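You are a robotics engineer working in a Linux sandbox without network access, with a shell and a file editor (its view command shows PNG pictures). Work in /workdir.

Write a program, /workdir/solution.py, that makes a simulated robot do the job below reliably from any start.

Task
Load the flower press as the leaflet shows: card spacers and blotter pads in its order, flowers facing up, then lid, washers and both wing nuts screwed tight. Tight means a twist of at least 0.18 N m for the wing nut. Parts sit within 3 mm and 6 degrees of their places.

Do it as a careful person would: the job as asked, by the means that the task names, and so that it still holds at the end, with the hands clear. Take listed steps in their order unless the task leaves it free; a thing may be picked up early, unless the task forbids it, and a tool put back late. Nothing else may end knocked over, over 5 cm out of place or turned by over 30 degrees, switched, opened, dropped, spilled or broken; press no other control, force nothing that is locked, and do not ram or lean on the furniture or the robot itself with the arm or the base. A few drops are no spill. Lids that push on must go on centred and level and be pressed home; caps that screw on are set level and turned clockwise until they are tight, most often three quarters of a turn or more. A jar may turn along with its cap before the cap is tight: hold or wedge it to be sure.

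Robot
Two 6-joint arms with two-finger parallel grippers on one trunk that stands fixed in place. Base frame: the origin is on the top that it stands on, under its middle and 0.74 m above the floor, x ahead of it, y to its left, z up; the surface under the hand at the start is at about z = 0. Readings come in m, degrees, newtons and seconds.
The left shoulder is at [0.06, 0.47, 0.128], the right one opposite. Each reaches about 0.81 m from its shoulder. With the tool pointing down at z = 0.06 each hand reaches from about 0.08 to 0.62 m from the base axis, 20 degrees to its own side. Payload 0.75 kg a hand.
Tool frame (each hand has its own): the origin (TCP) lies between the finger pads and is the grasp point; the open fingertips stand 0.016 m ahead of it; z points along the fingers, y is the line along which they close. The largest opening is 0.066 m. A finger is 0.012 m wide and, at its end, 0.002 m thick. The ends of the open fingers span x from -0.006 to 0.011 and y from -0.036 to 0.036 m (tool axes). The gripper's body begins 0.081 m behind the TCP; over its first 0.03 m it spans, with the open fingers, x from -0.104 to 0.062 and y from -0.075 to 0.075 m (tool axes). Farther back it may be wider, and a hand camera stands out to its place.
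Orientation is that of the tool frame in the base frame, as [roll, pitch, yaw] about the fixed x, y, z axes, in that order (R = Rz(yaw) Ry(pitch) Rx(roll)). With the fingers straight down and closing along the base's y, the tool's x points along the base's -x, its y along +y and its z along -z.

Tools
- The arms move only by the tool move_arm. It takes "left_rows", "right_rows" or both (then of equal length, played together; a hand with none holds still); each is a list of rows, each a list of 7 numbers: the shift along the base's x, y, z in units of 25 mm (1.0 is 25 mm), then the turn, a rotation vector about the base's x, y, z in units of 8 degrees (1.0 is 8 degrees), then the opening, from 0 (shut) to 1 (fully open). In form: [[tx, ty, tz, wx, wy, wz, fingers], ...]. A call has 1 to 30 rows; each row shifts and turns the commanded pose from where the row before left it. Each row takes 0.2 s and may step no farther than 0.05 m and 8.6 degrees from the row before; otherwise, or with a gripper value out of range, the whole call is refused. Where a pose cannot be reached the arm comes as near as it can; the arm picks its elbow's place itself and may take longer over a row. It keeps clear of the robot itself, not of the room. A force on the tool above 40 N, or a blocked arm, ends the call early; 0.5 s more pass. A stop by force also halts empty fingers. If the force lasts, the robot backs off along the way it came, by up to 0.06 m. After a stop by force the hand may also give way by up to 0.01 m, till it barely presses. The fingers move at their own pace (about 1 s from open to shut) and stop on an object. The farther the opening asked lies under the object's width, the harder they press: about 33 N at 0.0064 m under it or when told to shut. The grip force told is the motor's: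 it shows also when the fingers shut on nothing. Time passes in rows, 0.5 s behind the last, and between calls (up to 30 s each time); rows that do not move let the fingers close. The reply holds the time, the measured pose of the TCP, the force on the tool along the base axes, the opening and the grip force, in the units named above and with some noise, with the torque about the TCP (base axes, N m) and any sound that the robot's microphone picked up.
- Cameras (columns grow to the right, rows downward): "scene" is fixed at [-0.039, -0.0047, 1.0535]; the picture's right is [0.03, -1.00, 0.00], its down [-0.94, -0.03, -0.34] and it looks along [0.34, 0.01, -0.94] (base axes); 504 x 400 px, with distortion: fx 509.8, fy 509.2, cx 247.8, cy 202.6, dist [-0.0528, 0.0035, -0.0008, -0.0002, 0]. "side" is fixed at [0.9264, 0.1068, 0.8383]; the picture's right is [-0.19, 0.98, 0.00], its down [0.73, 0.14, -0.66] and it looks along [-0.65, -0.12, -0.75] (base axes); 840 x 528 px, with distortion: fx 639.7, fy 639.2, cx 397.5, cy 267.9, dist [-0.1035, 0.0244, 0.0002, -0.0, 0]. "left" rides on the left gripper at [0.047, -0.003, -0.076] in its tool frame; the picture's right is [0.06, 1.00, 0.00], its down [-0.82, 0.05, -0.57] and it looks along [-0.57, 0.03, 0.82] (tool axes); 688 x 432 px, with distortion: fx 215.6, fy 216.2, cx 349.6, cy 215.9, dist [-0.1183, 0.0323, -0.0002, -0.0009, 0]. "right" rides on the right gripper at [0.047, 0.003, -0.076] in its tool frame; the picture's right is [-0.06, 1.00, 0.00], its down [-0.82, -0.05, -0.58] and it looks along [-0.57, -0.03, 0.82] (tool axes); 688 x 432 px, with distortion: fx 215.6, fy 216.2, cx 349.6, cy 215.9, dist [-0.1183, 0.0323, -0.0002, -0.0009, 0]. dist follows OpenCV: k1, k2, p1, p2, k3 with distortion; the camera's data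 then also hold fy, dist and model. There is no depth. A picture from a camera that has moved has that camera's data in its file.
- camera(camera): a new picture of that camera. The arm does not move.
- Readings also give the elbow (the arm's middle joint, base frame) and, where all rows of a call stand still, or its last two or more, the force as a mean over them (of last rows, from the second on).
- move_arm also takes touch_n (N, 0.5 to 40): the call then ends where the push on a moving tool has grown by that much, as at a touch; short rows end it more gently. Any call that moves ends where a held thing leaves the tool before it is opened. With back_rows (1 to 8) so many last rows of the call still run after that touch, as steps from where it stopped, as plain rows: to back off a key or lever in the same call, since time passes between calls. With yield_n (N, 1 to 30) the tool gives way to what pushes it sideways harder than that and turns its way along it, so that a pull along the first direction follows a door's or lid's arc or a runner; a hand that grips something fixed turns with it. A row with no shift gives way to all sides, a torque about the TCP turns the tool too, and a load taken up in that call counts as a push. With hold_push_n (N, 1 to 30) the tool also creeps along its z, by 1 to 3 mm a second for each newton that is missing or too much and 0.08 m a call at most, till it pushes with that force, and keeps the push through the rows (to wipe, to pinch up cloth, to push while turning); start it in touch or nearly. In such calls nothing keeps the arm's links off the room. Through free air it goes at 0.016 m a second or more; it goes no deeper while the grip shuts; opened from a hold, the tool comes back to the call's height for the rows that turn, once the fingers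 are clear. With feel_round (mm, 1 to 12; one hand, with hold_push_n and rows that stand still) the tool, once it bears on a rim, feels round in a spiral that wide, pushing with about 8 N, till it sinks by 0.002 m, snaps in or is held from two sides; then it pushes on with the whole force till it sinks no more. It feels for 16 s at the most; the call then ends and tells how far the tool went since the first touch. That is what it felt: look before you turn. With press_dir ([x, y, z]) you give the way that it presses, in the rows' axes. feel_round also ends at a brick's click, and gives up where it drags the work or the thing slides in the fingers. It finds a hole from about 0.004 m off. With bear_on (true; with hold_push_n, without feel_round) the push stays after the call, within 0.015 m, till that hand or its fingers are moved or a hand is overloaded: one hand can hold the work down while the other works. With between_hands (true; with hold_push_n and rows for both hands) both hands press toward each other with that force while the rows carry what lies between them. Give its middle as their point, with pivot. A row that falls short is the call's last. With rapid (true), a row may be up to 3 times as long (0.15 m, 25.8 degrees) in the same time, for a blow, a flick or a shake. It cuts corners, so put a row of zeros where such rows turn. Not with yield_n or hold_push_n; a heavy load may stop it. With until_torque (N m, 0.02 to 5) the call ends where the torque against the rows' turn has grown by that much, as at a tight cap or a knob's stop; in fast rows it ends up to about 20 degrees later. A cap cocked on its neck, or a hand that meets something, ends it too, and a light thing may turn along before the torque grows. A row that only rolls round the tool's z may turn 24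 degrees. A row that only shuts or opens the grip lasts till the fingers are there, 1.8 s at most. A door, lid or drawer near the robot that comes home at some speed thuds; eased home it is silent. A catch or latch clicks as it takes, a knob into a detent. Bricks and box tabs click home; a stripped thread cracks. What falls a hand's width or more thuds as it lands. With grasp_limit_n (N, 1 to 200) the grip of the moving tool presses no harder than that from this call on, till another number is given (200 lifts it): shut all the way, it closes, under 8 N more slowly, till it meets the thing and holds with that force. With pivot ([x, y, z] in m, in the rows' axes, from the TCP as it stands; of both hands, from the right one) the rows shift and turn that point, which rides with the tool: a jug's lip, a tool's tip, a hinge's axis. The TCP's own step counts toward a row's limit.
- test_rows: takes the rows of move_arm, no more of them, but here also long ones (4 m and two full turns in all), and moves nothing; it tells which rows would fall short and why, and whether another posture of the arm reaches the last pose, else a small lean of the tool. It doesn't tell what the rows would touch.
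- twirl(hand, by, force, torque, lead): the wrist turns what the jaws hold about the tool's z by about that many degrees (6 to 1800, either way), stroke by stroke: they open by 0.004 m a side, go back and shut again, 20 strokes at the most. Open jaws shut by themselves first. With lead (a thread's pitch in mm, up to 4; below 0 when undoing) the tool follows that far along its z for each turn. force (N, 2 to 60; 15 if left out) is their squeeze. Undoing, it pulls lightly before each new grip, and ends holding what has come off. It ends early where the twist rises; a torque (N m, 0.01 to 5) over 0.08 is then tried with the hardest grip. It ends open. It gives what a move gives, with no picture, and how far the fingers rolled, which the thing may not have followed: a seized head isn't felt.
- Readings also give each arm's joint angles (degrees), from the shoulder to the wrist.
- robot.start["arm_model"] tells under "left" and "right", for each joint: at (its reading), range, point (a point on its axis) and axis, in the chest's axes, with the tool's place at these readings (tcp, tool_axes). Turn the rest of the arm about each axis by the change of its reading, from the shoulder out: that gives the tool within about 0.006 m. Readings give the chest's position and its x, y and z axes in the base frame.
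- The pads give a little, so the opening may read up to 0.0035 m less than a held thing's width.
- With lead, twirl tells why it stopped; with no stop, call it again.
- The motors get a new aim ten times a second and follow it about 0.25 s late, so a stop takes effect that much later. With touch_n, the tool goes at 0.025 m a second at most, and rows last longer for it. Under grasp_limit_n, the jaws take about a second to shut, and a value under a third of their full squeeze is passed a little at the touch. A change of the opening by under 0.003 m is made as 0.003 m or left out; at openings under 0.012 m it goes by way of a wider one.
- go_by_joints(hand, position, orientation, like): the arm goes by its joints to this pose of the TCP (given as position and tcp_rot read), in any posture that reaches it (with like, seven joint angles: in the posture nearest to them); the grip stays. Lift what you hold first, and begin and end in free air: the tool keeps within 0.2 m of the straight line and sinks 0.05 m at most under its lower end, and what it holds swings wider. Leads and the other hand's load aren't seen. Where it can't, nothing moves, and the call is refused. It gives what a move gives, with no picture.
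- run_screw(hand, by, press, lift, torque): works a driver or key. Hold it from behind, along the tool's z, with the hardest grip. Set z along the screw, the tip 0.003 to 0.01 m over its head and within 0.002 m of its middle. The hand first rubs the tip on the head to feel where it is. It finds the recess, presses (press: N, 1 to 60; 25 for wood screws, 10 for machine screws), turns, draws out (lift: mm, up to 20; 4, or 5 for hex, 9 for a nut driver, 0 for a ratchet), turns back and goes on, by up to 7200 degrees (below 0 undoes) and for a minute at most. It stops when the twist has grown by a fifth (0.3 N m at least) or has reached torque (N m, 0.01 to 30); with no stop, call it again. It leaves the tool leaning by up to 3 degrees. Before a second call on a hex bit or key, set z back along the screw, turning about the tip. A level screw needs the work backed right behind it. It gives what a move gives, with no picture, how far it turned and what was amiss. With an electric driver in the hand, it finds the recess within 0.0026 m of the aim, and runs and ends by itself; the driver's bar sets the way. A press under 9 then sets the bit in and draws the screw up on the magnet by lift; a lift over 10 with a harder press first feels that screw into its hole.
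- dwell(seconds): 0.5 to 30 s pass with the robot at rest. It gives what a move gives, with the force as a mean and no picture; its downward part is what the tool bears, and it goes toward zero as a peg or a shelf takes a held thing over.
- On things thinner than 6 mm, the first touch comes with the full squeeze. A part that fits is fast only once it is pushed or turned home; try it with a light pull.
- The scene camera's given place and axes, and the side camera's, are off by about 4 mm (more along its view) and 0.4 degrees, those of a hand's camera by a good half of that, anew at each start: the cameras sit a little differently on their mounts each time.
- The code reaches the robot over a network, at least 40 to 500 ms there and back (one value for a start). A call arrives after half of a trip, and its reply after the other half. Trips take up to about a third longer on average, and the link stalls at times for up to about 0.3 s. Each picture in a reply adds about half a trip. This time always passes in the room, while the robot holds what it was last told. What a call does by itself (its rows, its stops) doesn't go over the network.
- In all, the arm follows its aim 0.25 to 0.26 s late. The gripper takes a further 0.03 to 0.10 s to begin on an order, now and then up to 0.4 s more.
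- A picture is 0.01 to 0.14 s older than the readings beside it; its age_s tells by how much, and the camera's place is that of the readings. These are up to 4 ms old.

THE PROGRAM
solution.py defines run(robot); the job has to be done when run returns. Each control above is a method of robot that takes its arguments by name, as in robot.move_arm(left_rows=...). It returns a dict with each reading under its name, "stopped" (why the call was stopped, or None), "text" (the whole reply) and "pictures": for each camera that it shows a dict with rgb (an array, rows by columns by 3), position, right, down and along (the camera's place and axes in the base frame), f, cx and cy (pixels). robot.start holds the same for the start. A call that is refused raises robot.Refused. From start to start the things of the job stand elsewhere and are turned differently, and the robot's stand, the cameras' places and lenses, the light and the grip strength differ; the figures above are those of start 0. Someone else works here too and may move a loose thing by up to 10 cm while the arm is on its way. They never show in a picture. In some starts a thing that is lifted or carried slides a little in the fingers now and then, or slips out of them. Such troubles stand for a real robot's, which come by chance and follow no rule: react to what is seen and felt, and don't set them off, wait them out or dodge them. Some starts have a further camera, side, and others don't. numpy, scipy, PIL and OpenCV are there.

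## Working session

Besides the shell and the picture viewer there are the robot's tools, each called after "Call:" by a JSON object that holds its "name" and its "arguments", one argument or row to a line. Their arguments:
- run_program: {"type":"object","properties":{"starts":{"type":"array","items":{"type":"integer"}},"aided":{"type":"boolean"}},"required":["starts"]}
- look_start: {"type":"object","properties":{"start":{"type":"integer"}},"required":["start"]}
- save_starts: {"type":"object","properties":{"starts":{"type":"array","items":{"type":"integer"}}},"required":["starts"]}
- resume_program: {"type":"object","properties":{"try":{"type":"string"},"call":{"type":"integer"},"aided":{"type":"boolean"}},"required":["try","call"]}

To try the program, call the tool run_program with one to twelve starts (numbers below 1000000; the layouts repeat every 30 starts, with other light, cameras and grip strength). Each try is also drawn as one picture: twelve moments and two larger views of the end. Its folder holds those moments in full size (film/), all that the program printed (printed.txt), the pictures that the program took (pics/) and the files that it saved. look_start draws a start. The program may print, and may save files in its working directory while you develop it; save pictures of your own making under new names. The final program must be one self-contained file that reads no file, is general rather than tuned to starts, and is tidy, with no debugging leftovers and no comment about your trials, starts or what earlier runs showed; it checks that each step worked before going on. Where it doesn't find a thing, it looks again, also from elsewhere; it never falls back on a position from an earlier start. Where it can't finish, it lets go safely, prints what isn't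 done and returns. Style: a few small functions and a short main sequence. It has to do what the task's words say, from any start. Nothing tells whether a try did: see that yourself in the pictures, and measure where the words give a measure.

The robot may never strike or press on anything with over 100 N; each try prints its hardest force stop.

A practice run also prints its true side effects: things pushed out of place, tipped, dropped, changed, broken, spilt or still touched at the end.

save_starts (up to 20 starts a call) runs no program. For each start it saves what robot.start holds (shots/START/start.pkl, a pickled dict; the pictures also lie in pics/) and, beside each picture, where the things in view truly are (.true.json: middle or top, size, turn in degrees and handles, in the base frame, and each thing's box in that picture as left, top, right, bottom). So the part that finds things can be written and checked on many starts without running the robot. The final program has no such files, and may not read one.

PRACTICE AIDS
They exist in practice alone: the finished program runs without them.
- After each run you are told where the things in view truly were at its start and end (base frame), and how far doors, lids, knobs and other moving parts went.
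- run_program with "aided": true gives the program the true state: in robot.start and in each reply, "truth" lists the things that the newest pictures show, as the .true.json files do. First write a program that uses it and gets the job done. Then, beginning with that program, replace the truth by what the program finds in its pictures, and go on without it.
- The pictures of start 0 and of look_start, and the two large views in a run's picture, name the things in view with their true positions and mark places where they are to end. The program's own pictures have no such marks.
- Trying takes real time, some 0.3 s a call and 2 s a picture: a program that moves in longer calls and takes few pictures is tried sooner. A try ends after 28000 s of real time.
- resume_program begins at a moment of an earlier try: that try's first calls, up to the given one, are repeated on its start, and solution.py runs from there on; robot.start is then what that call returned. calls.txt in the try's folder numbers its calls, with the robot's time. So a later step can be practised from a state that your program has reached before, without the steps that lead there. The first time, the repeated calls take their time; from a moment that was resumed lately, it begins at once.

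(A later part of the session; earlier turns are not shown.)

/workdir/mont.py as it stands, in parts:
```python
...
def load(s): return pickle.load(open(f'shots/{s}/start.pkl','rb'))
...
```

View /workdir/v/m0.png

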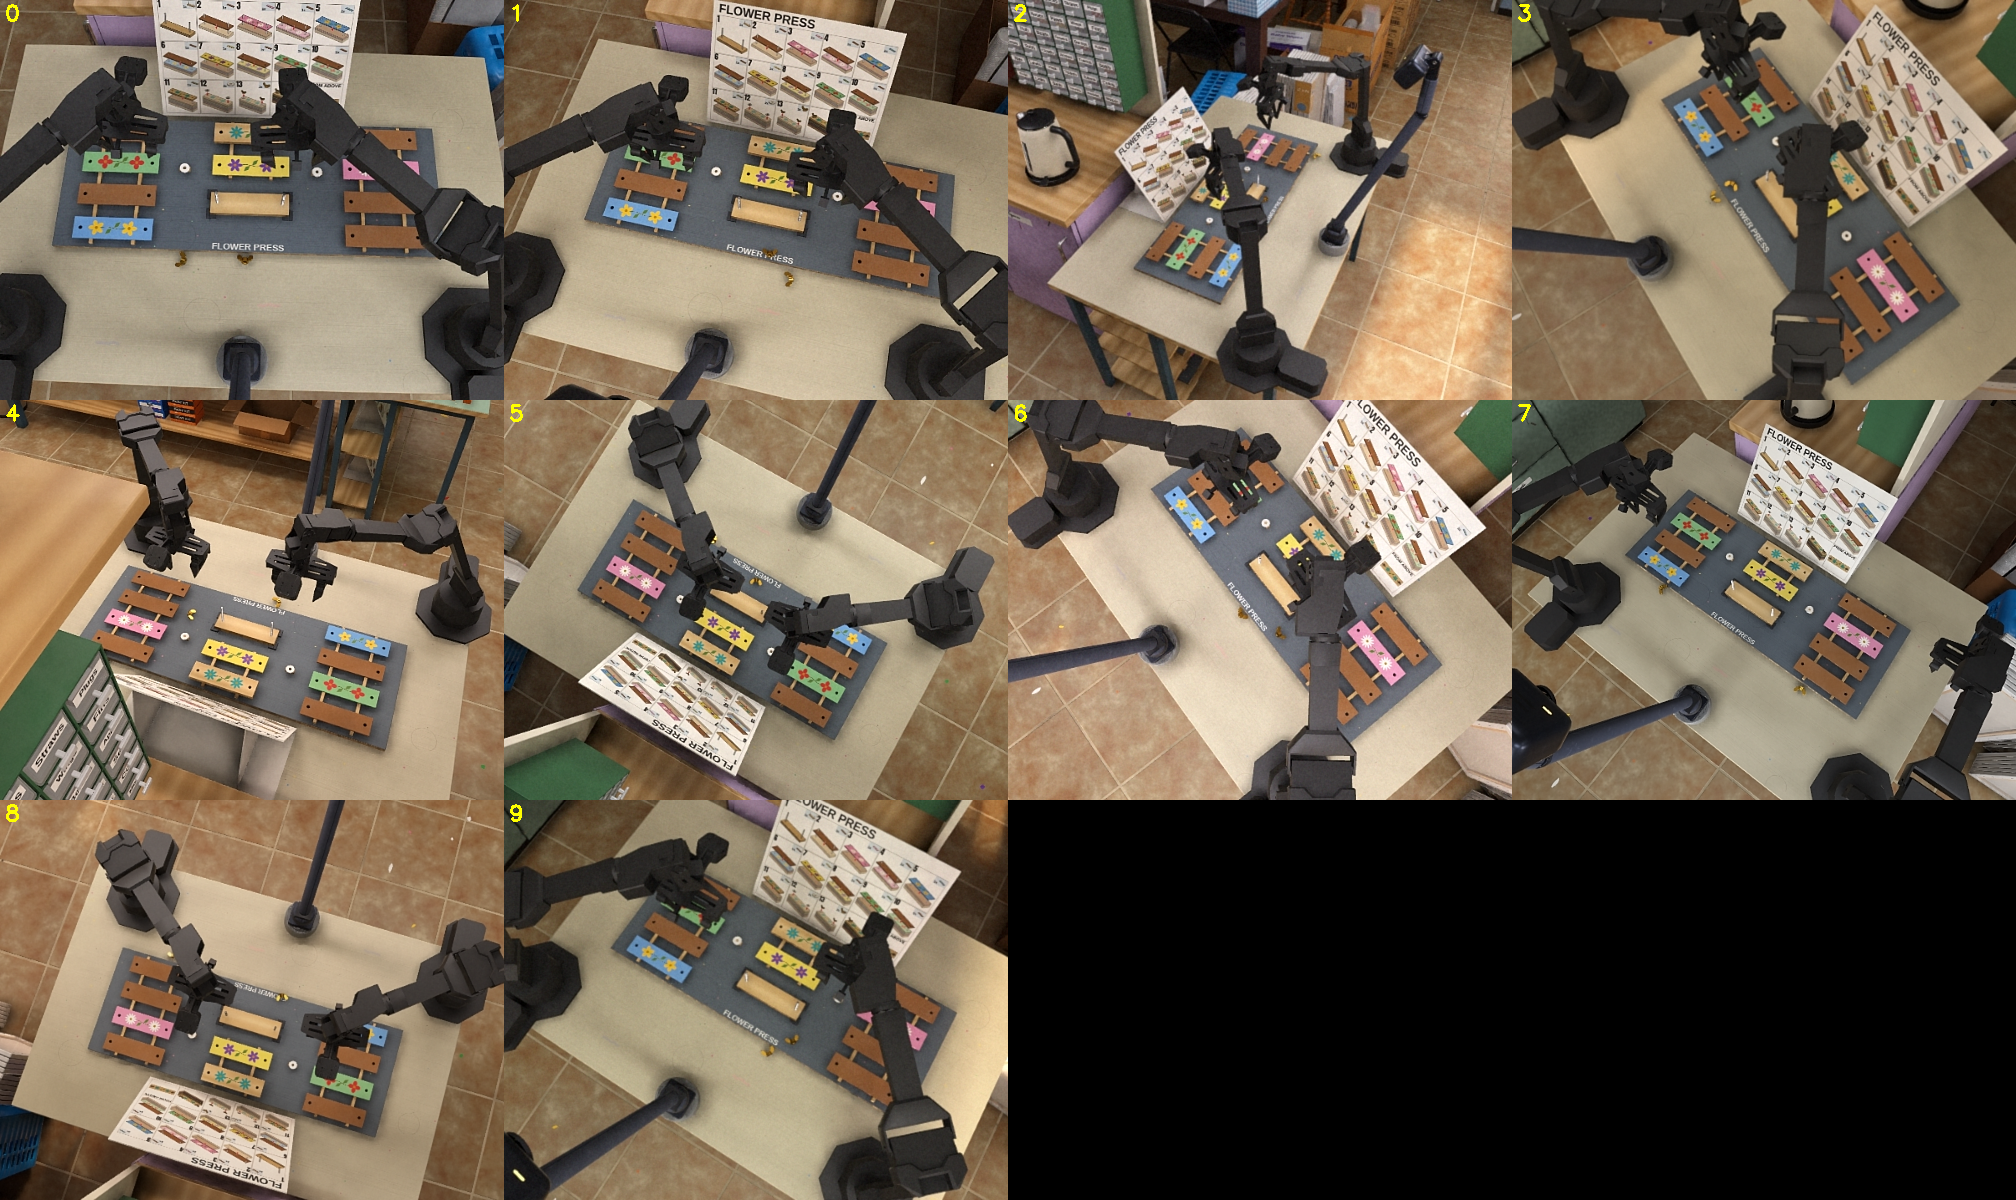

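View /workdir/v/m10.png

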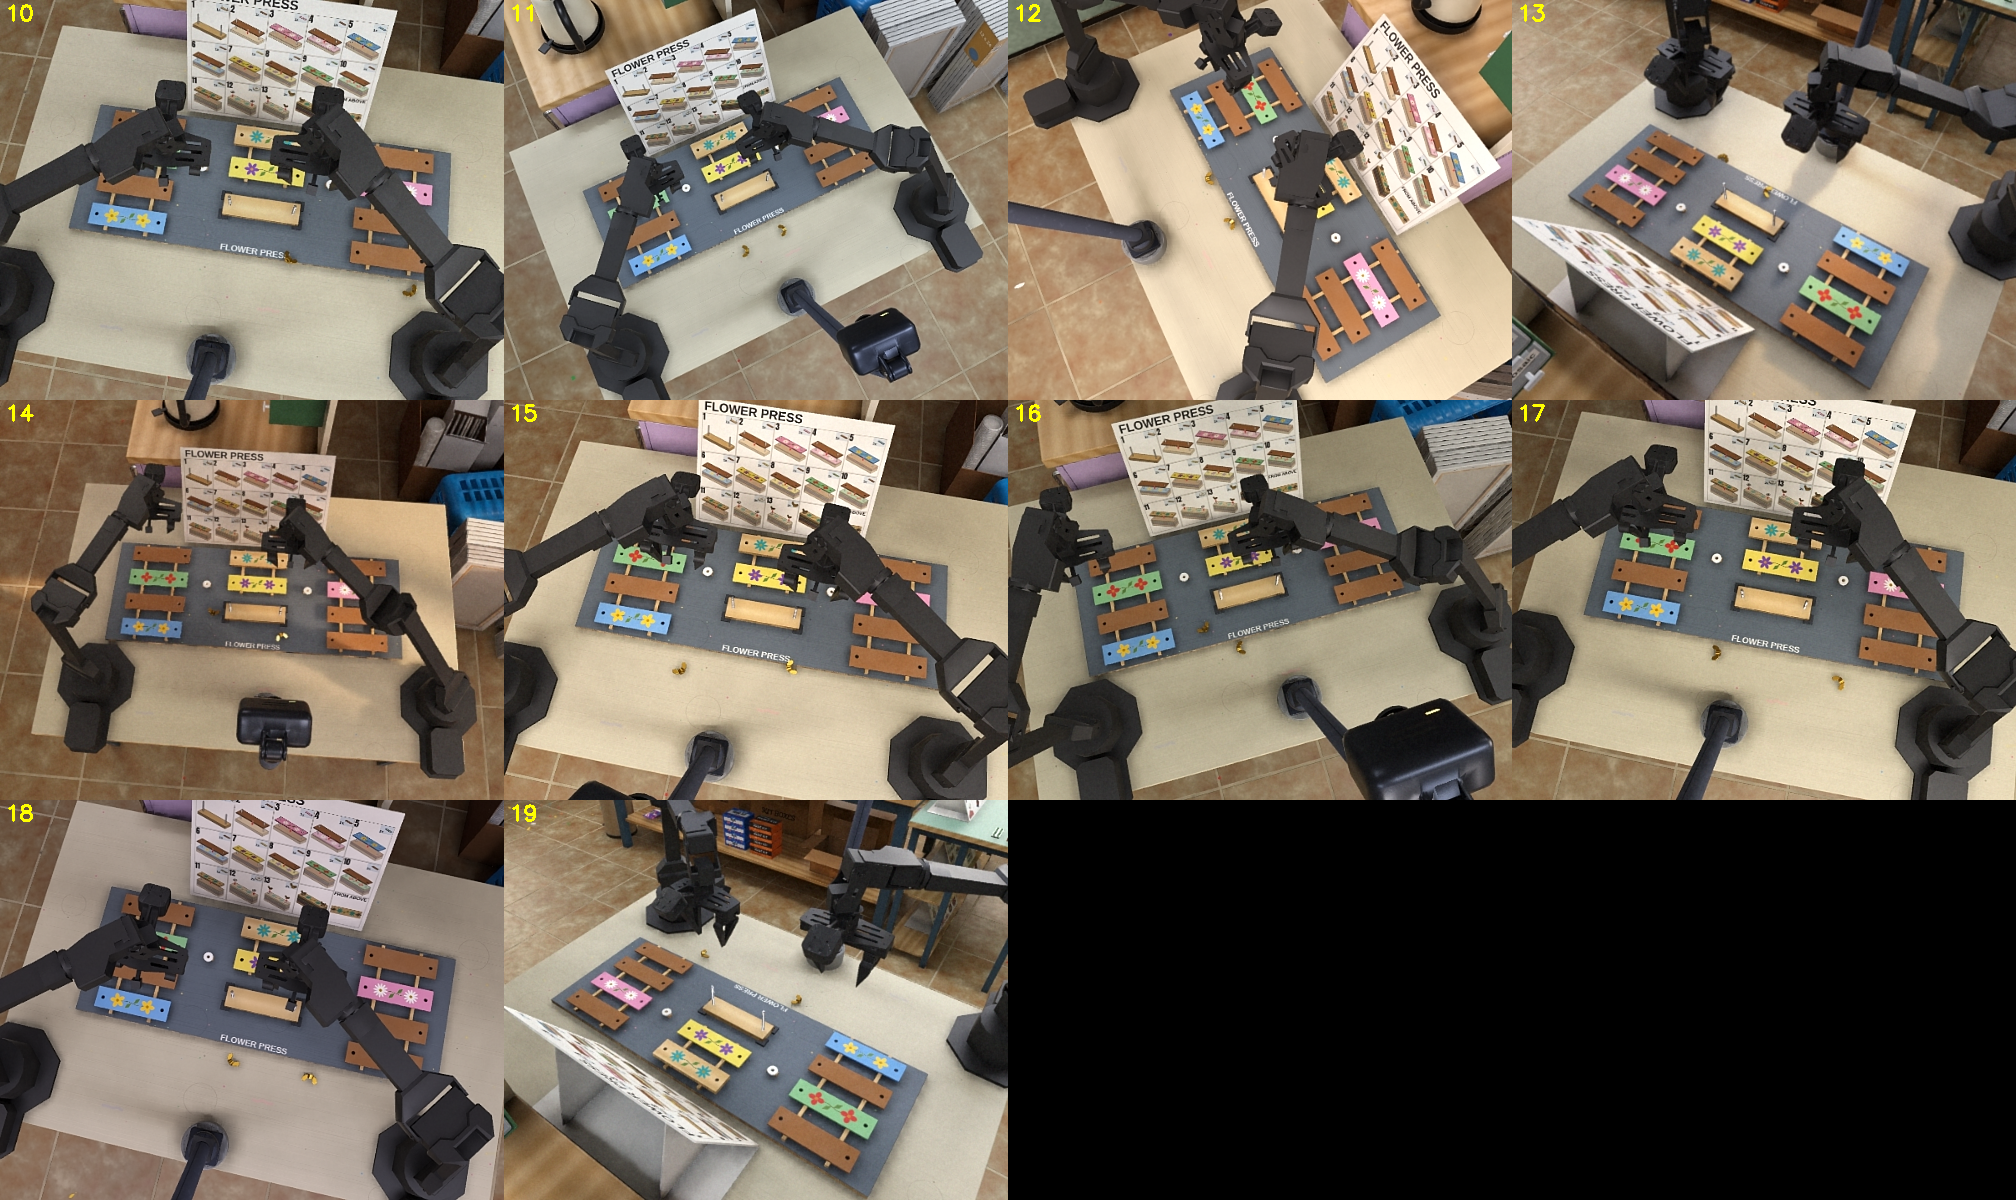

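View /workdir/v/m20.png

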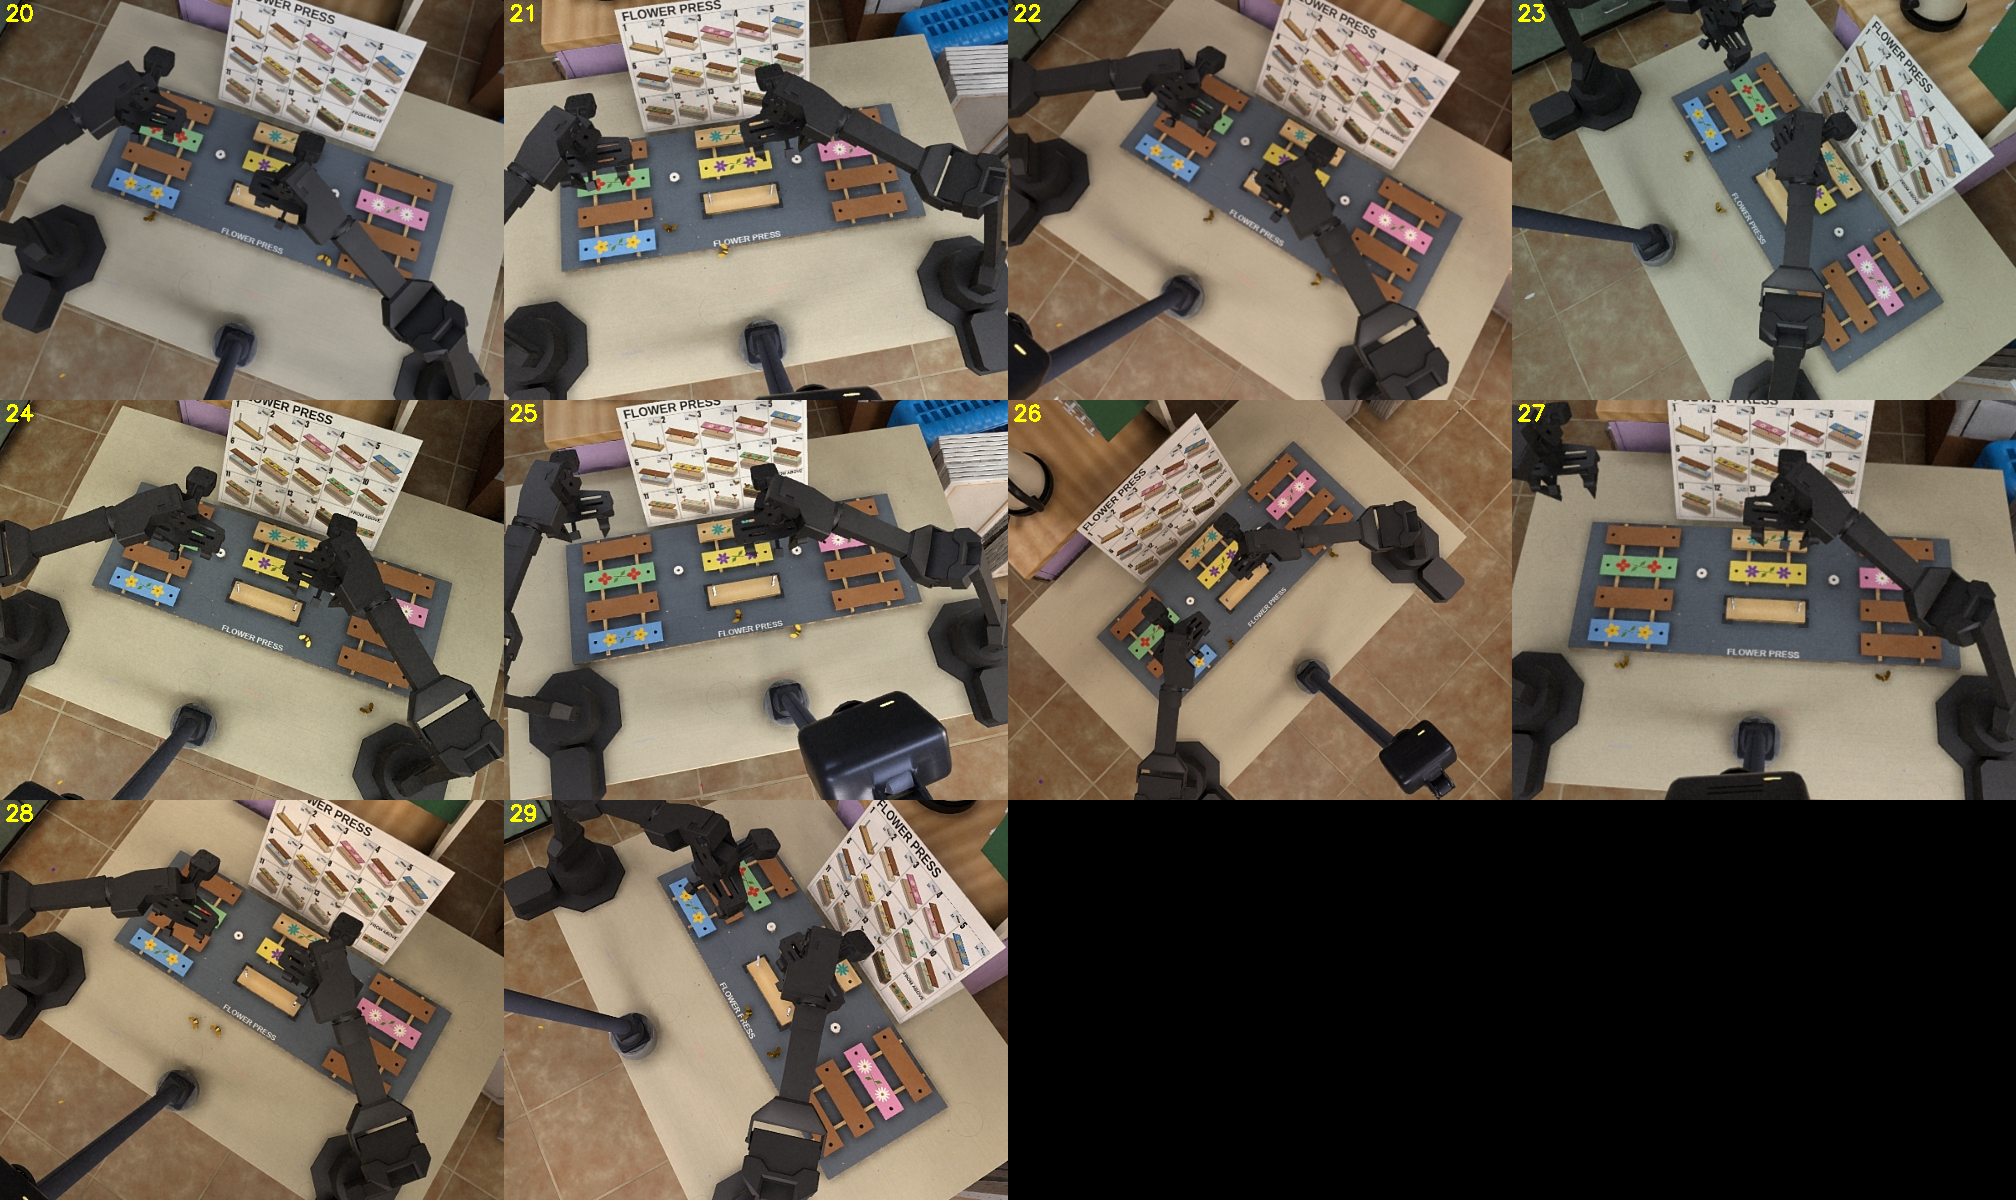

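```bash
cd /workdir; cat > tab.py <<'E'
import json,glob,numpy as np
for s in range(40):
    T={}
    for f in glob.glob(f'shots/{s}/pics/*.true.json'):
        for t in json.load(open(f))['things']:
            T[(t['name'],tuple(t['centre']))]=t
    b=[t for t in T.values() if t['name']=='flower press board'][0]
    c=np.array(b['centre']); a=np.radians(b['yaw']+90); R=np.array([[np.cos(a),np.sin(a)],[-np.sin(a),np.cos(a)]])
    base=[t for t in T.values() if t['name']=='press base'][0]
    print(s,'board',b['centre'],b['yaw']+90,'base',base['centre'],'nuts',[(t['centre'],t['yaw'],t['tilt']) for t in T.values() if t['name']=='wing nut'], len(T))
    if s in(0,5,13,30):
        for t in sorted(T.values(),key=lambda t:t['name']):
            print('     ',t['name'],np.round(R@(np.array(t['centre'])-c)[:2],4),t['centre'][2],t['size'],t['yaw']-b['yaw'],{k:v for k,v in t.items() if k not in('name','centre','size','yaw','tilt','foot_top_z','box')})
E
python3 tab.py
```

```text
0 board [0.38, -0.005, 0.01] 0.0 base [0.33, -0.005, 0.049] nuts [([0.205, 0.136, 0.006], 159.0, 98), ([0.212, 0.001, 0.005], -90.0, 115)] 16
      blotter pad [ 0.039 -0.29 ] 0.022 [0.17, 0.048, 0.004] 0.0 {}
      blotter pad [-0.115  0.29 ] 0.022 [0.17, 0.048, 0.004] 0.0 {}
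      blotter pad [0.04 0.  ] 0.022 [0.17, 0.048, 0.004] 0.0 {}
      blotter pad [0.039 0.29 ] 0.022 [0.17, 0.048, 0.004] 0.0 {}
      card spacer [-0.038  0.29 ] 0.022 [0.17, 0.048, 0.004] 0.0 {}
      card spacer [-0.115 -0.29 ] 0.022 [0.17, 0.048, 0.004] 0.0 {}
      card spacer [0.116 0.29 ] 0.022 [0.17, 0.048, 0.004] 0.0 {}
      card spacer [-0.038 -0.29 ] 0.022 [0.17, 0.048, 0.004] 0.0 {}
      card spacer [ 0.116 -0.29 ] 0.022 [0.17, 0.048, 0.004] 0.0 {}
      flower press board [0. 0.] 0.01 [0.84, 0.31, 0.02] 0.0 {}
      nylon washer [0.03  0.147] 0.022 [0.022, 0.022, 0.004] 0.0 {}
      nylon washer [ 0.03  -0.147] 0.022 [0.022, 0.022, 0.004] 0.0 {}
      press base [-0.05  0.  ] 0.049 [0.17, 0.048, 0.073] 0.0 {}
      press lid [0.118 0.   ] 0.025 [0.17, 0.048, 0.01] 0.0 {}
      wing nut [-0.175  0.141] 0.006 [0.034, 0.015, 0.019] 249.0 {}
      wing nut [-0.168  0.006] 0.005 [0.034, 0.015, 0.019] 0.0 {}
1 board [0.38, -0.055, 0.01] 0.0 base [0.33, -0.055, 0.049] nuts [([0.196, -0.129, 0.006], -163.0, 98), ([0.244, -0.075, 0.017], 98.0, 115)] 16
2 board [0.38, -0.055, 0.01] 0.0 base [0.33, -0.055, 0.049] nuts [([0.285, -0.086, 0.017], 96.0, 115), ([0.206, -0.405, 0.006], -121.0, 98)] 16
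3 board [0.38, -0.055, 0.01] 0.0 base [0.33, -0.055, 0.049] nuts [([0.253, 0.055, 0.017], -61.0, 115), ([0.204, 0.055, 0.006], 87.0, 98)] 16
4 board [0.38, -0.055, 0.01] 0.0 base [0.33, -0.055, 0.049] nuts [([0.333, -0.217, 0.017], -170.0, 115), ([0.201, -0.011, 0.006], 42.0, 98)] 16
5 board [0.38, -0.055, 0.01] 0.0 base [0.33, -0.055, 0.049] nuts [([0.259, -0.044, 0.017], 111.0, 115), ([0.213, -0.213, 0.008], 14.0, 82)] 16
      blotter pad [ 0.039 -0.29 ] 0.022 [0.17, 0.048, 0.004] 0.0 {}
      blotter pad [-0.115  0.29 ] 0.022 [0.17, 0.048, 0.004] 0.0 {}
      blotter pad [0.04 0.  ] 0.022 [0.17, 0.048, 0.004] 0.0 {}
      blotter pad [0.039 0.29 ] 0.022 [0.17, 0.048, 0.004] 0.0 {}
      card spacer [-0.038  0.29 ] 0.022 [0.17, 0.048, 0.004] 0.0 {}
      card spacer [-0.115 -0.29 ] 0.022 [0.17, 0.048, 0.004] 0.0 {}
      card spacer [0.116 0.29 ] 0.022 [0.17, 0.048, 0.004] 0.0 {}
      card spacer [-0.038 -0.29 ] 0.022 [0.17, 0.048, 0.004] 0.0 {}
      card spacer [ 0.116 -0.29 ] 0.022 [0.17, 0.048, 0.004] 0.0 {}
      flower press board [0. 0.] 0.01 [0.84, 0.31, 0.02] 0.0 {}
      nylon washer [0.03  0.147] 0.022 [0.022, 0.022, 0.004] 0.0 {}
      nylon washer [ 0.03  -0.147] 0.022 [0.022, 0.022, 0.004] 0.0 {}
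      press base [-0.05  0.  ] 0.049 [0.17, 0.048, 0.073] 0.0 {}
      press lid [0.118 0.   ] 0.025 [0.17, 0.048, 0.01] 0.0 {}
      wing nut [-0.121  0.011] 0.017 [0.034, 0.015, 0.019] 201.0 {}
      wing nut [-0.167 -0.158] 0.008 [0.034, 0.015, 0.019] 104.0 {}
6 board [0.38, -0.055, 0.01] 0.0 base [0.33, -0.055, 0.049] nuts [([0.26, -0.161, 0.017], 80.0, 115), ([0.215, -0.061, 0.005], 90.0, 115)] 16
7 board [0.38, 0.045, 0.01] 0.0 base [0.33, 0.045, 0.049] nuts [([0.21, 0.293, 0.008], -5.0, 85), ([0.205, -0.21, 0.006], -76.0, 98)] 16
8 board [0.38, -0.055, 0.01] 0.0 base [0.33, -0.055, 0.049] nuts [([0.235, 0.01, 0.017], 112.0, 115), ([0.202, -0.327, 0.006], -63.0, 98)] 16
9 board [0.38, -0.055, 0.01] 0.0 base [0.33, -0.055, 0.049] nuts [([0.208, -0.121, 0.007], 145.0, 91), ([0.261, -0.156, 0.017], 140.0, 115)] 16
10 board [0.38, -0.055, 0.01] 0.0 base [0.33, -0.055, 0.049] nuts [([0.232, -0.132, 0.017], 51.0, 115), ([0.2, -0.4, 0.006], 130.0, 98)] 16
11 board [0.38, -0.005, 0.01] 0.0 base [0.33, -0.005, 0.049] nuts [([0.184, -0.053, 0.006], 176.0, 98), ([0.176, 0.067, 0.006], 157.0, 98)] 16
12 board [0.38, -0.055, 0.01] 0.0 base [0.33, -0.055, 0.049] nuts [([0.209, 0.082, 0.006], 78.0, 98), ([0.204, -0.047, 0.006], -78.0, 98)] 16
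13 board [0.38, -0.055, 0.01] 0.0 base [0.33, -0.055, 0.049] nuts [([0.21, -0.222, 0.005], -90.0, 115), ([0.248, -0.055, 0.017], -167.0, 115)] 16
      blotter pad [ 0.039 -0.29 ] 0.022 [0.17, 0.048, 0.004] 0.0 {}
      blotter pad [-0.115  0.29 ] 0.022 [0.17, 0.048, 0.004] 0.0 {}
      blotter pad [0.04 0.  ] 0.022 [0.17, 0.048, 0.004] 0.0 {}
      blotter pad [0.039 0.29 ] 0.022 [0.17, 0.048, 0.004] 0.0 {}
      card spacer [-0.038  0.29 ] 0.022 [0.17, 0.048, 0.004] 0.0 {}
      card spacer [-0.115 -0.29 ] 0.022 [0.17, 0.048, 0.004] 0.0 {}
      card spacer [0.116 0.29 ] 0.022 [0.17, 0.048, 0.004] 0.0 {}
      card spacer [-0.038 -0.29 ] 0.022 [0.17, 0.048, 0.004] 0.0 {}
      card spacer [ 0.116 -0.29 ] 0.022 [0.17, 0.048, 0.004] 0.0 {}
      flower press board [0. 0.] 0.01 [0.84, 0.31, 0.02] 0.0 {}
      nylon washer [0.03  0.147] 0.022 [0.022, 0.022, 0.004] 0.0 {}
      nylon washer [ 0.03  -0.147] 0.022 [0.022, 0.022, 0.004] 0.0 {}
      press base [-0.05  0.  ] 0.049 [0.17, 0.048, 0.073] 0.0 {}
      press lid [0.118 0.   ] 0.025 [0.17, 0.048, 0.01] 0.0 {}
      wing nut [-0.17  -0.167] 0.005 [0.034, 0.015, 0.019] 0.0 {}
      wing nut [-0.132  0.   ] 0.017 [0.034, 0.015, 0.019] -77.0 {}
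14 board [0.33, 0.045, 0.01] 0.0 base [0.28, 0.045, 0.049] nuts [([0.217, -0.033, 0.017], -66.0, 115), ([0.278, 0.164, 0.017], 77.0, 115)] 16
15 board [0.38, -0.055, 0.01] 0.0 base [0.33, -0.055, 0.049] nuts [([0.219, -0.136, 0.01], 33.0, 74), ([0.172, 0.105, 0.006], 138.0, 98)] 16
16 board [0.33, 0.045, 0.01] 0.0 base [0.28, 0.045, 0.049] nuts [([0.221, 0.174, 0.017], 119.0, 115), ([0.152, 0.1, 0.006], 2.0, 98)] 16
17 board [0.33, -0.055, 0.01] 0.0 base [0.28, -0.055, 0.049] nuts [([0.147, 0.051, 0.006], -172.0, 98), ([0.133, -0.228, 0.006], -138.0, 98)] 16
18 board [0.38, -0.055, 0.01] 0.0 base [0.33, -0.055, 0.049] nuts [([0.19, -0.016, 0.006], 52.0, 98), ([0.189, -0.194, 0.006], -96.0, 98)] 16
19 board [0.38, -0.055, 0.01] 0.0 base [0.33, -0.055, 0.049] nuts [([0.186, 0.021, 0.006], 1.0, 98), ([0.175, -0.277, 0.006], -128.0, 98)] 16
20 board [0.38, 0.045, 0.01] 0.0 base [0.33, 0.045, 0.049] nuts [([0.207, 0.298, 0.005], 144.0, 115), ([0.251, -0.129, 0.017], -104.0, 115)] 16
21 board [0.38, -0.005, 0.01] 0.0 base [0.33, -0.005, 0.049] nuts [([0.218, 0.053, 0.009], 153.0, 78), ([0.29, 0.165, 0.017], 76.0, 115)] 16
22 board [0.38, -0.055, 0.01] 0.0 base [0.33, -0.055, 0.049] nuts [([0.198, 0.061, 0.006], 178.0, 98), ([0.207, -0.244, 0.006], -177.0, 98)] 16
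23 board [0.38, -0.055, 0.01] 0.0 base [0.33, -0.055, 0.049] nuts [([0.186, 0.18, 0.006], 38.0, 98), ([0.187, 0.008, 0.006], 102.0, 98)] 16
24 board [0.38, -0.055, 0.01] 0.0 base [0.33, -0.055, 0.049] nuts [([0.272, -0.175, 0.017], -121.0, 115), ([0.17, -0.358, 0.006], 136.0, 98)] 16
25 board [0.33, 0.045, 0.01] 0.0 base [0.28, 0.045, 0.049] nuts [([0.219, 0.071, 0.017], 155.0, 115), ([0.161, -0.059, 0.008], 140.0, 84)] 16
26 board [0.38, -0.055, 0.01] 0.0 base [0.33, -0.055, 0.049] nuts [([0.239, 0.099, 0.017], 159.0, 115), ([0.207, -0.308, 0.005], 1.0, 115)] 16
27 board [0.33, -0.005, 0.01] 0.0 base [0.28, -0.005, 0.049] nuts [([0.15, 0.293, 0.006], 130.0, 98), ([0.152, -0.26, 0.006], 108.0, 98)] 16
28 board [0.38, -0.055, 0.01] 0.0 base [0.33, -0.055, 0.049] nuts [([0.161, 0.064, 0.006], -120.0, 98), ([0.173, 0.005, 0.006], -110.0, 98)] 16
29 board [0.38, -0.055, 0.01] 0.0 base [0.33, -0.055, 0.049] nuts [([0.261, -0.185, 0.017], 179.0, 115), ([0.251, -0.073, 0.017], -134.0, 115)] 16
30 board [0.38, -0.005, 0.01] 0.0 base [0.33, -0.005, 0.049] nuts [([0.205, 0.136, 0.006], 159.0, 98), ([0.212, 0.001, 0.005], -90.0, 115)] 16
      blotter pad [ 0.039 -0.29 ] 0.022 [0.17, 0.048, 0.004] 0.0 {}
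      blotter pad [-0.115  0.29 ] 0.022 [0.17, 0.048, 0.004] 0.0 {}
      blotter pad [0.04 0.  ] 0.022 [0.17, 0.048, 0.004] 0.0 {}
      blotter pad [0.039 0.29 ] 0.022 [0.17, 0.048, 0.004] 0.0 {}
      card spacer [-0.038  0.29 ] 0.022 [0.17, 0.048, 0.004] 0.0 {}
      card spacer [-0.115 -0.29 ] 0.022 [0.17, 0.048, 0.004] 0.0 {}
      card spacer [0.116 0.29 ] 0.022 [0.17, 0.048, 0.004] 0.0 {}
      card spacer [-0.038 -0.29 ] 0.022 [0.17, 0.048, 0.004] 0.0 {}
      card spacer [ 0.116 -0.29 ] 0.022 [0.17, 0.048, 0.004] 0.0 {}
      flower press board [0. 0.] 0.01 [0.84, 0.31, 0.02] 0.0 {}
      nylon washer [0.03  0.147] 0.022 [0.022, 0.022, 0.004] 0.0 {}
      nylon washer [ 0.03  -0.147] 0.022 [0.022, 0.022, 0.004] 0.0 {}
      press base [-0.05  0.  ] 0.049 [0.17, 0.048, 0.073] 0.0 {}
      press lid [0.118 0.   ] 0.025 [0.17, 0.048, 0.01] 0.0 {}
      wing nut [-0.175  0.141] 0.006 [0.034, 0.015, 0.019] 249.0 {}
      wing nut [-0.168  0.006] 0.005 [0.034, 0.015, 0.019] 0.0 {}
31 board [0.38, -0.055, 0.01] 0.0 base [0.33, -0.055, 0.049] nuts [([0.196, -0.129, 0.006], -163.0, 98), ([0.244, -0.075, 0.017], 98.0, 115)] 16
32 board [0.38, -0.055, 0.01] 0.0 base [0.33, -0.055, 0.049] nuts [([0.285, -0.086, 0.017], 96.0, 115), ([0.206, -0.405, 0.006], -121.0, 98)] 16
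33 board [0.38, -0.055, 0.01] 0.0 base [0.33, -0.055, 0.049] nuts [([0.253, 0.055, 0.017], -61.0, 115), ([0.204, 0.055, 0.006], 87.0, 98)] 16
34 board [0.38, -0.055, 0.01] 0.0 base [0.33, -0.055, 0.049] nuts [([0.333, -0.217, 0.017], -170.0, 115), ([0.201, -0.011, 0.006], 42.0, 98)] 16
35 board [0.38, -0.055, 0.01] 0.0 base [0.33, -0.055, 0.049] nuts [([0.259, -0.044, 0.017], 111.0, 115), ([0.213, -0.213, 0.008], 14.0, 82)] 16
36 board [0.38, -0.055, 0.01] 0.0 base [0.33, -0.055, 0.049] nuts [([0.26, -0.161, 0.017], 80.0, 115), ([0.215, -0.061, 0.005], 90.0, 115)] 16
37 board [0.38, 0.045, 0.01] 0.0 base [0.33, 0.045, 0.049] nuts [([0.21, 0.293, 0.008], -5.0, 85), ([0.205, -0.21, 0.006], -76.0, 98)] 16
38 board [0.38, -0.055, 0.01] 0.0 base [0.33, -0.055, 0.049] nuts [([0.235, 0.01, 0.017], 112.0, 115), ([0.202, -0.327, 0.006], -63.0, 98)] 16
39 board [0.38, -0.055, 0.01] 0.0 base [0.33, -0.055, 0.049] nuts [([0.208, -0.121, 0.007], 145.0, 91), ([0.261, -0.156, 0.017], 140.0, 115)] 16
```

Call:
{"name": "look_start", "arguments": {
  "start": 7
}}

```text
time: 0.0
left_position: [0.2916, 0.3426, 0.257]
left_tcp_rot: [179.5, -0.8, 179.9]
left_force: [-0.1, 0.3, 0.4]
left_torque: [0.0, -0.01, -0.03]
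left_width: 0.0659
left_gripper_force: 0.0
left_joint angles: [28.8, -17.1, 0.0, 102.5, 0.0, 95.6, 28.7]
left_elbow: [0.033, 0.4849, 0.432]
right_position: [0.3948, -0.4694, 0.2022]
right_tcp_rot: [-180.0, -1.1, 179.8]
right_force: [-1.3, -0.1, 0.8]
right_torque: [-0.01, -0.03, 0.04]
right_width: 0.0659
right_gripper_force: 0.1
right_joint angles: [0.1, -3.7, 0.0, 99.3, 0.0, 85.5, 0.3]
right_elbow: [0.1, -0.47, 0.4309]
chest position: [0.0002, 0.0001, 0.1277]
chest axes: [[1.0, 0.0, 0.0], [0.0, 1.0, 0.0], [0.0, 0.0, 1.0]]
pictures: runs/003_start7/pics/000_scene.png, runs/003_start7/pics/000_right.png, runs/003_start7/pics/000_left.png, runs/003_start7/pics/000_side.png
```

View /workdir/runs/003_start7/pics/000_scene.png

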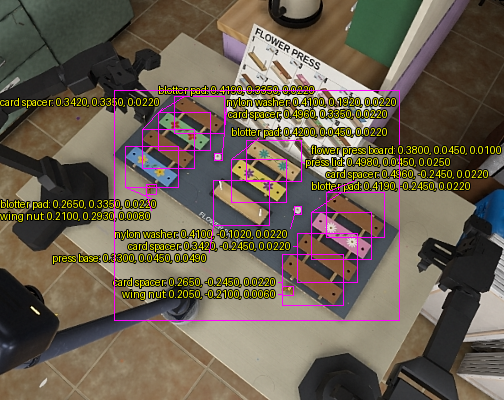

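```bash
cd /workdir; cat > t.py <<'E'
import pickle,numpy as np,cv2
from PIL import Image
def load(s): return pickle.load(open(f'shots/{s}/start.pkl','rb'))
d=load(0)
im=d['pictures']['right']['rgb']
a=cv2.resize(im[235:432,240:540][::-1,::-1],None,fx=4,fy=4,interpolation=cv2.INTER_CUBIC)
d=load(7); im=d['pictures']['scene']['rgb']
b=cv2.resize(im[15:212,200:400],None,fx=4,fy=4,interpolation=cv2.INTER_CUBIC)
Image.fromarray(np.hstack([a,b])).save('v/a.png')
E
python3 t.py
```

```text
(no output)
```

View /workdir/v/a.png

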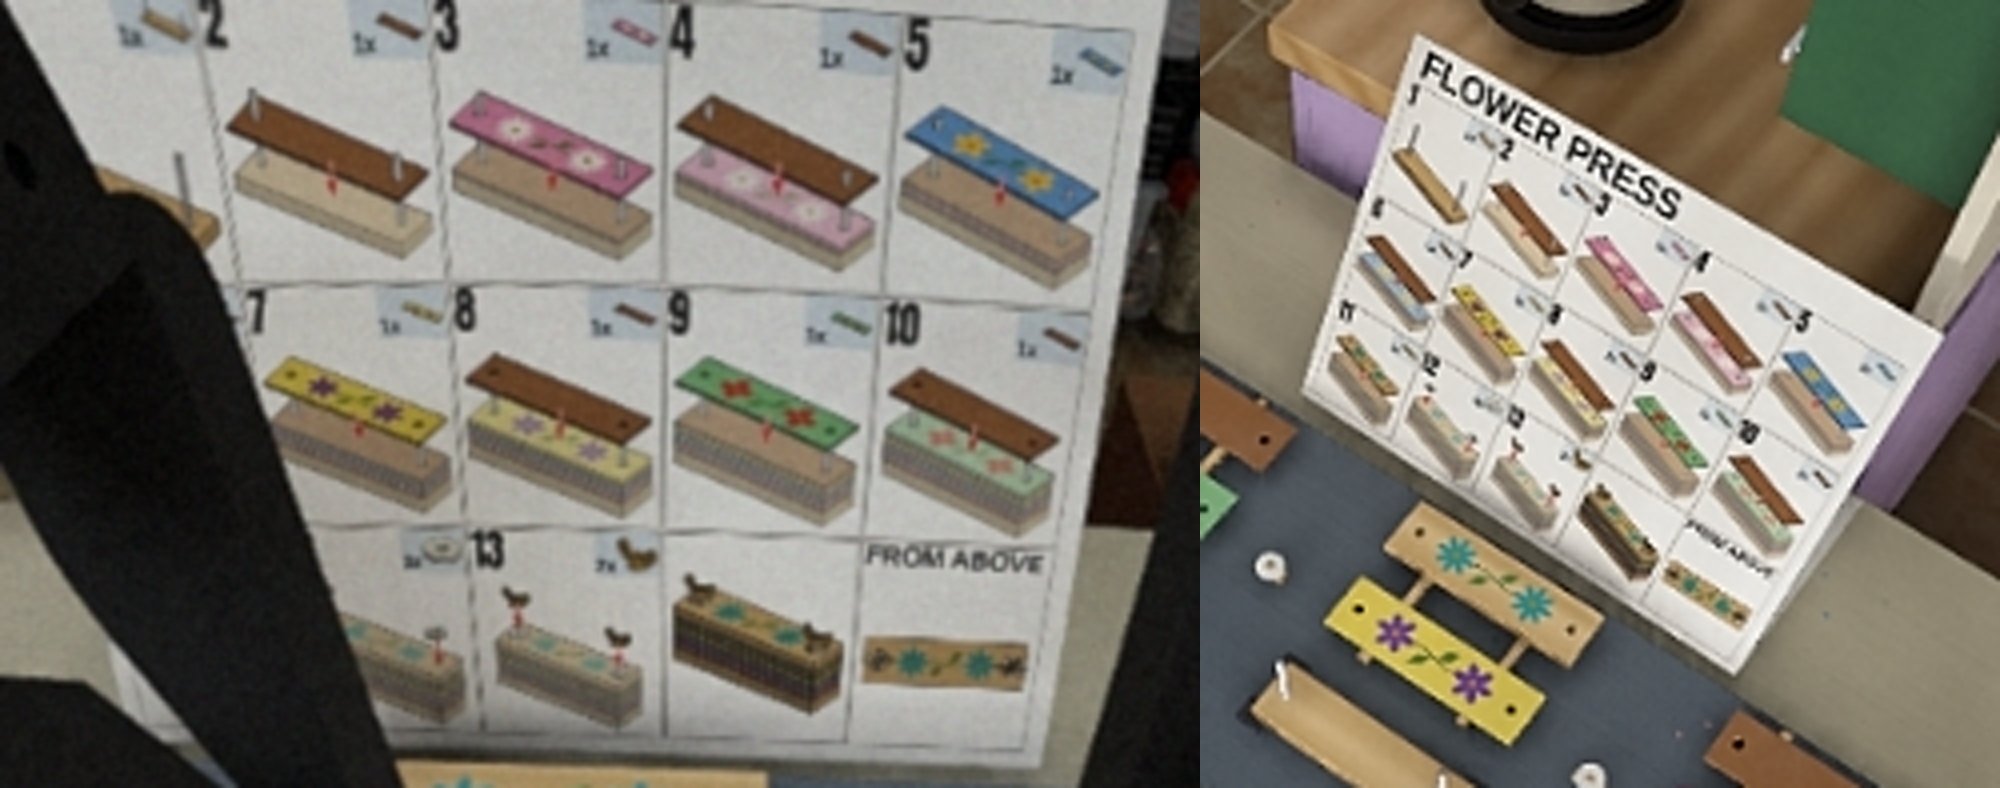

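```bash
cd /workdir; cat > solution.py <<'E'
import numpy as np, pickle, time
from scipy.spatial.transform import Rotation as Rot
LOG=[]
def pose(r,h): return np.array(r[h+'_position']), Rot.from_euler('xyz',r[h+'_tcp_rot'],degrees=True)
def down(yaw): return Rot.from_euler('xyz',[180,0,180+yaw],degrees=True)
def run(robot):
    r=robot.start
    print([a for a in dir(robot) if not a.startswith('_')])
    cmd={h:pose(r,h) for h in('left','right')}
    def go(h,p,R,g=1.0,hold=2):
        p0,R0=cmd[h]; d=np.array(p)-p0; w=(R*R0.inv()).as_rotvec(degrees=True)
        n=int(max(np.ceil(np.linalg.norm(d)/0.03),np.ceil(np.linalg.norm(w)/8),1))
        rows=[list(d/n/0.025)+list(w/n/8)+[g]]*n+[[0]*6+[g]]*hold
        t=time.time()
        r=robot.move_arm(**{h+'_rows':[list(map(float,x)) for x in rows]})
        cmd[h]=(np.array(p),R)
        q,Q=pose(r,h)
        print(h,'t',r['time'],'real',round(time.time()-t,2),'cmd',np.round(p,4),'err mm',np.round((q-p)*1000,1),'deg',np.round((Q*R.inv()).as_rotvec(degrees=True),1),'F',r[h+'_force'],r['stopped'],list(r['pictures']),r[h+'_joint angles'])
        return r
    def shot(c):
        t=time.time(); r=robot.camera(camera=c); print('cam real',round(time.time()-t,2),list(r)); LOG.append(r); return r
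    T=r['truth']; print(T if not isinstance(T,list) else T[:2])
    r=go('left',[0.3,0.35,0.2],down(0)); print(r['text'])
    for p,y in [([0.25,-0.005,0.15],0),([0.23,0.0,0.06],0),([0.212,0.0,0.035],0),([0.212,0.0,0.10],0),([0.212,0,0.10],90),([0.212,0,0.04],90),([0.212,0,0.12],90),([0.33,-0.005,0.15],90),([0.33,-0.005,0.11],90),([0.33,-0.005,0.11],0),([0.33,-0.005,0.11],-90),([0.41,-0.152,0.11],-90),([0.41,-0.152,0.06],-90),([0.41,-0.295,0.1],-90),([0.41,-0.295,0.06],-90)]:
        r=go('right',p,down(y)); r=shot('right')
    print(r['text'])
    pickle.dump(LOG,open('log.pkl','wb'))
E
```

```text
(no output)
```

Call:
{"name": "run_program", "arguments": {
  "starts": [0],
  "aided": true
}}

```text
start 0: the program ran to its end; ended at 33 s after 31 calls; force stops 0; side effects: none; picture: runs/004_start0/film.png
truly, at the start (base frame, m): card spacer middle [0.342, 0.285, 0.022], turned -90.0 degrees; blotter pad middle [0.419, -0.295, 0.022], turned -90.0 degrees; card spacer middle [0.265, -0.295, 0.022], turned -90.0 degrees; blotter pad middle [0.265, 0.285, 0.022], turned -90.0 degrees; card spacer middle [0.496, 0.285, 0.022], turned -90.0 degrees; blotter pad middle [0.42, -0.005, 0.022], turned -90.0 degrees; card spacer middle [0.342, -0.295, 0.022], turned -90.0 degrees; blotter pad middle [0.419, 0.285, 0.022], turned -90.0 degrees; card spacer middle [0.496, -0.295, 0.022], turned -90.0 degrees; press lid middle [0.498, -0.005, 0.025], turned -90.0 degrees; nylon washer middle [0.41, 0.142, 0.022], turned -90.0 degrees; nylon washer middle [0.41, -0.152, 0.022], turned -90.0 degrees; wing nut middle [0.205, 0.136, 0.006], turned 159.0 degrees; wing nut middle [0.212, 0.001, 0.005], turned -90.0 degrees; press base middle [0.33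, -0.005, 0.049], turned -90.0 degrees; flower press board middle [0.38, -0.005, 0.01], turned -90.0 degrees
truly, at the end (base frame, m): card spacer middle [0.342, 0.285, 0.022], turned -90.0 degrees; blotter pad middle [0.419, -0.295, 0.022], turned -90.0 degrees; card spacer middle [0.265, -0.295, 0.022], turned -90.0 degrees; blotter pad middle [0.265, 0.285, 0.022], turned -90.0 degrees; card spacer middle [0.496, 0.285, 0.022], turned -90.0 degrees; blotter pad middle [0.42, -0.005, 0.022], turned -90.0 degrees; card spacer middle [0.342, -0.295, 0.022], turned -90.0 degrees; blotter pad middle [0.419, 0.285, 0.022], turned -90.0 degrees; card spacer middle [0.496, -0.295, 0.022], turned -90.0 degrees; press lid middle [0.498, -0.005, 0.025], turned -90.0 degrees; nylon washer middle [0.41, 0.142, 0.022], turned -90.0 degrees; nylon washer middle [0.41, -0.152, 0.022], turned -90.0 degrees; wing nut middle [0.205, 0.136, 0.006], turned 159.0 degrees; wing nut middle [0.212, 0.001, 0.005], turned -90.0 degrees; flower press board middle [0.38, -0.005, 0.01], turned -90.0 degrees; press base middle [0.33, -0.005, 0.049], turned -90.0 degrees
eal 3.12 cmd [0.212 0.    0.1  ] err mm [-3.3 -5.3 -1.9] deg [-1.   1.7 -0.1] F [-0.3, -0.5, -1.3] None [] [71.7, 29.5, 0.0, 72.4, 1.3, 79.6, -18.5]
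cam real 2.05 ['stopped', 'text', 'taken', 'truth', 'pictures']
right t 14.0 real 1.63 cmd [0.212 0.    0.04 ] err mm [-1.  -1.5  5.4] deg [ 0.3  1.2 -0.1] F [-0.1, -0.3, 1.0] None [] [71.7, 32.5, 0.0, 77.8, 1.3, 69.9, -18.8]
cam real 1.41 ['stopped', 'text', 'taken', 'truth', 'pictures']
right t 15.7 real 1.9 cmd [0.212 0.    0.12 ] err mm [ -2.8  -4.  -13.4] deg [-1.8  2.1  0.3] F [-0.3, 1.0, -1.5] None [] [71.7, 30.1, 0.0, 69.7, 1.4, 82.6, -18.8]
cam real 1.43 ['stopped', 'text', 'taken', 'truth', 'pictures']
right t 17.7 real 2.07 cmd [ 0.33  -0.005  0.15 ] err mm [-1.9 -1.8 -0.3] deg [-0.4  1.9 -0.3] F [-2.7, -3.9, -2.2] None [] [59.4, 41.1, 0.0, 42.3, 1.4, 98.0, -30.1]
cam real 1.86 ['stopped', 'text', 'taken', 'truth', 'pictures']
right t 19.1 real 1.51 cmd [ 0.33  -0.005  0.11 ] err mm [-2.1 -2.5 -9.3] deg [-1.2  2.4 -0.3] F [2.8, 5.6, -0.7] None [] [59.4, 41.3, 0.0, 51.4, 1.4, 89.6, -30.4]
cam real 1.38 ['stopped', 'text', 'taken', 'truth', 'pictures']
right t 22.6 real 3.22 cmd [ 0.33  -0.005  0.11 ] err mm [-0.1 -3.9 -8.9] deg [-0.8  0.4  0. ] F [2.8, 3.8, -0.1] None [] [59.6, 39.9, 0.0, 53.8, 0.0, 87.2, 59.6]
cam real 1.34 ['stopped', 'text', 'taken', 'truth', 'pictures']
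right t 26.0 real 2.97 cmd [ 0.33  -0.005  0.11 ] err mm [ 1.  -4.   0.4] deg [-2.2 -0.6 -0.2] F [-1.4, -3.0, -0.4] None [] [60.2, 40.5, 0.0, 50.9, -1.6, 90.2, 150.3]
cam real 2.64 ['stopped', 'text', 'taken', 'truth', 'pictures']
right t 28.3 real 2.74 cmd [ 0.41  -0.152  0.11 ] err mm [-0.5 -0.1 -7.2] deg [-2.4  0.3 -0.3] F [3.3, 2.1, 1.0] None [] [42.9, 26.3, 0.0, 76.7, -1.5, 78.7, 133.5]
cam real 1.63 ['stopped', 'text', 'taken', 'truth', 'pictures']
right t 29.7 real 2.0 cmd [ 0.41  -0.152  0.06 ] err mm [-1.2 -0.6  7.3] deg [-1.3 -0.7 -0.2] F [1.0, 0.5, 1.0] None [] [42.9, 27.2, 0.0, 82.4, -1.5, 70.8, 133.5]
cam real 1.47 ['stopped', 'text', 'taken', 'truth', 'pictures']
right t 31.8 real 1.9 cmd [ 0.41  -0.295  0.1  ] err mm [-1.5 -1.3  2.2] deg [-1.7  0.3 -0.3] F [2.0, 1.5, 0.9] None [] [27.2, 10.6, 0.0, 100.9, -1.4, 69.5, 117.9]
cam real 2.1 ['stopped', 'text', 'taken', 'truth', 'pictures']
right t 33.2 real 1.96 cmd [ 0.41  -0.295  0.06 ] err mm [-0.1 -0.6  9.2] deg [-1.1 -0.7 -0.1] F [0.2, 0.7, 1.4] None [] [27.1, 12.8, 0.0, 104.7, -1.4, 62.4, 117.8]
cam real 1.58 ['stopped', 'text', 'taken', 'truth', 'pictures']
taken
```

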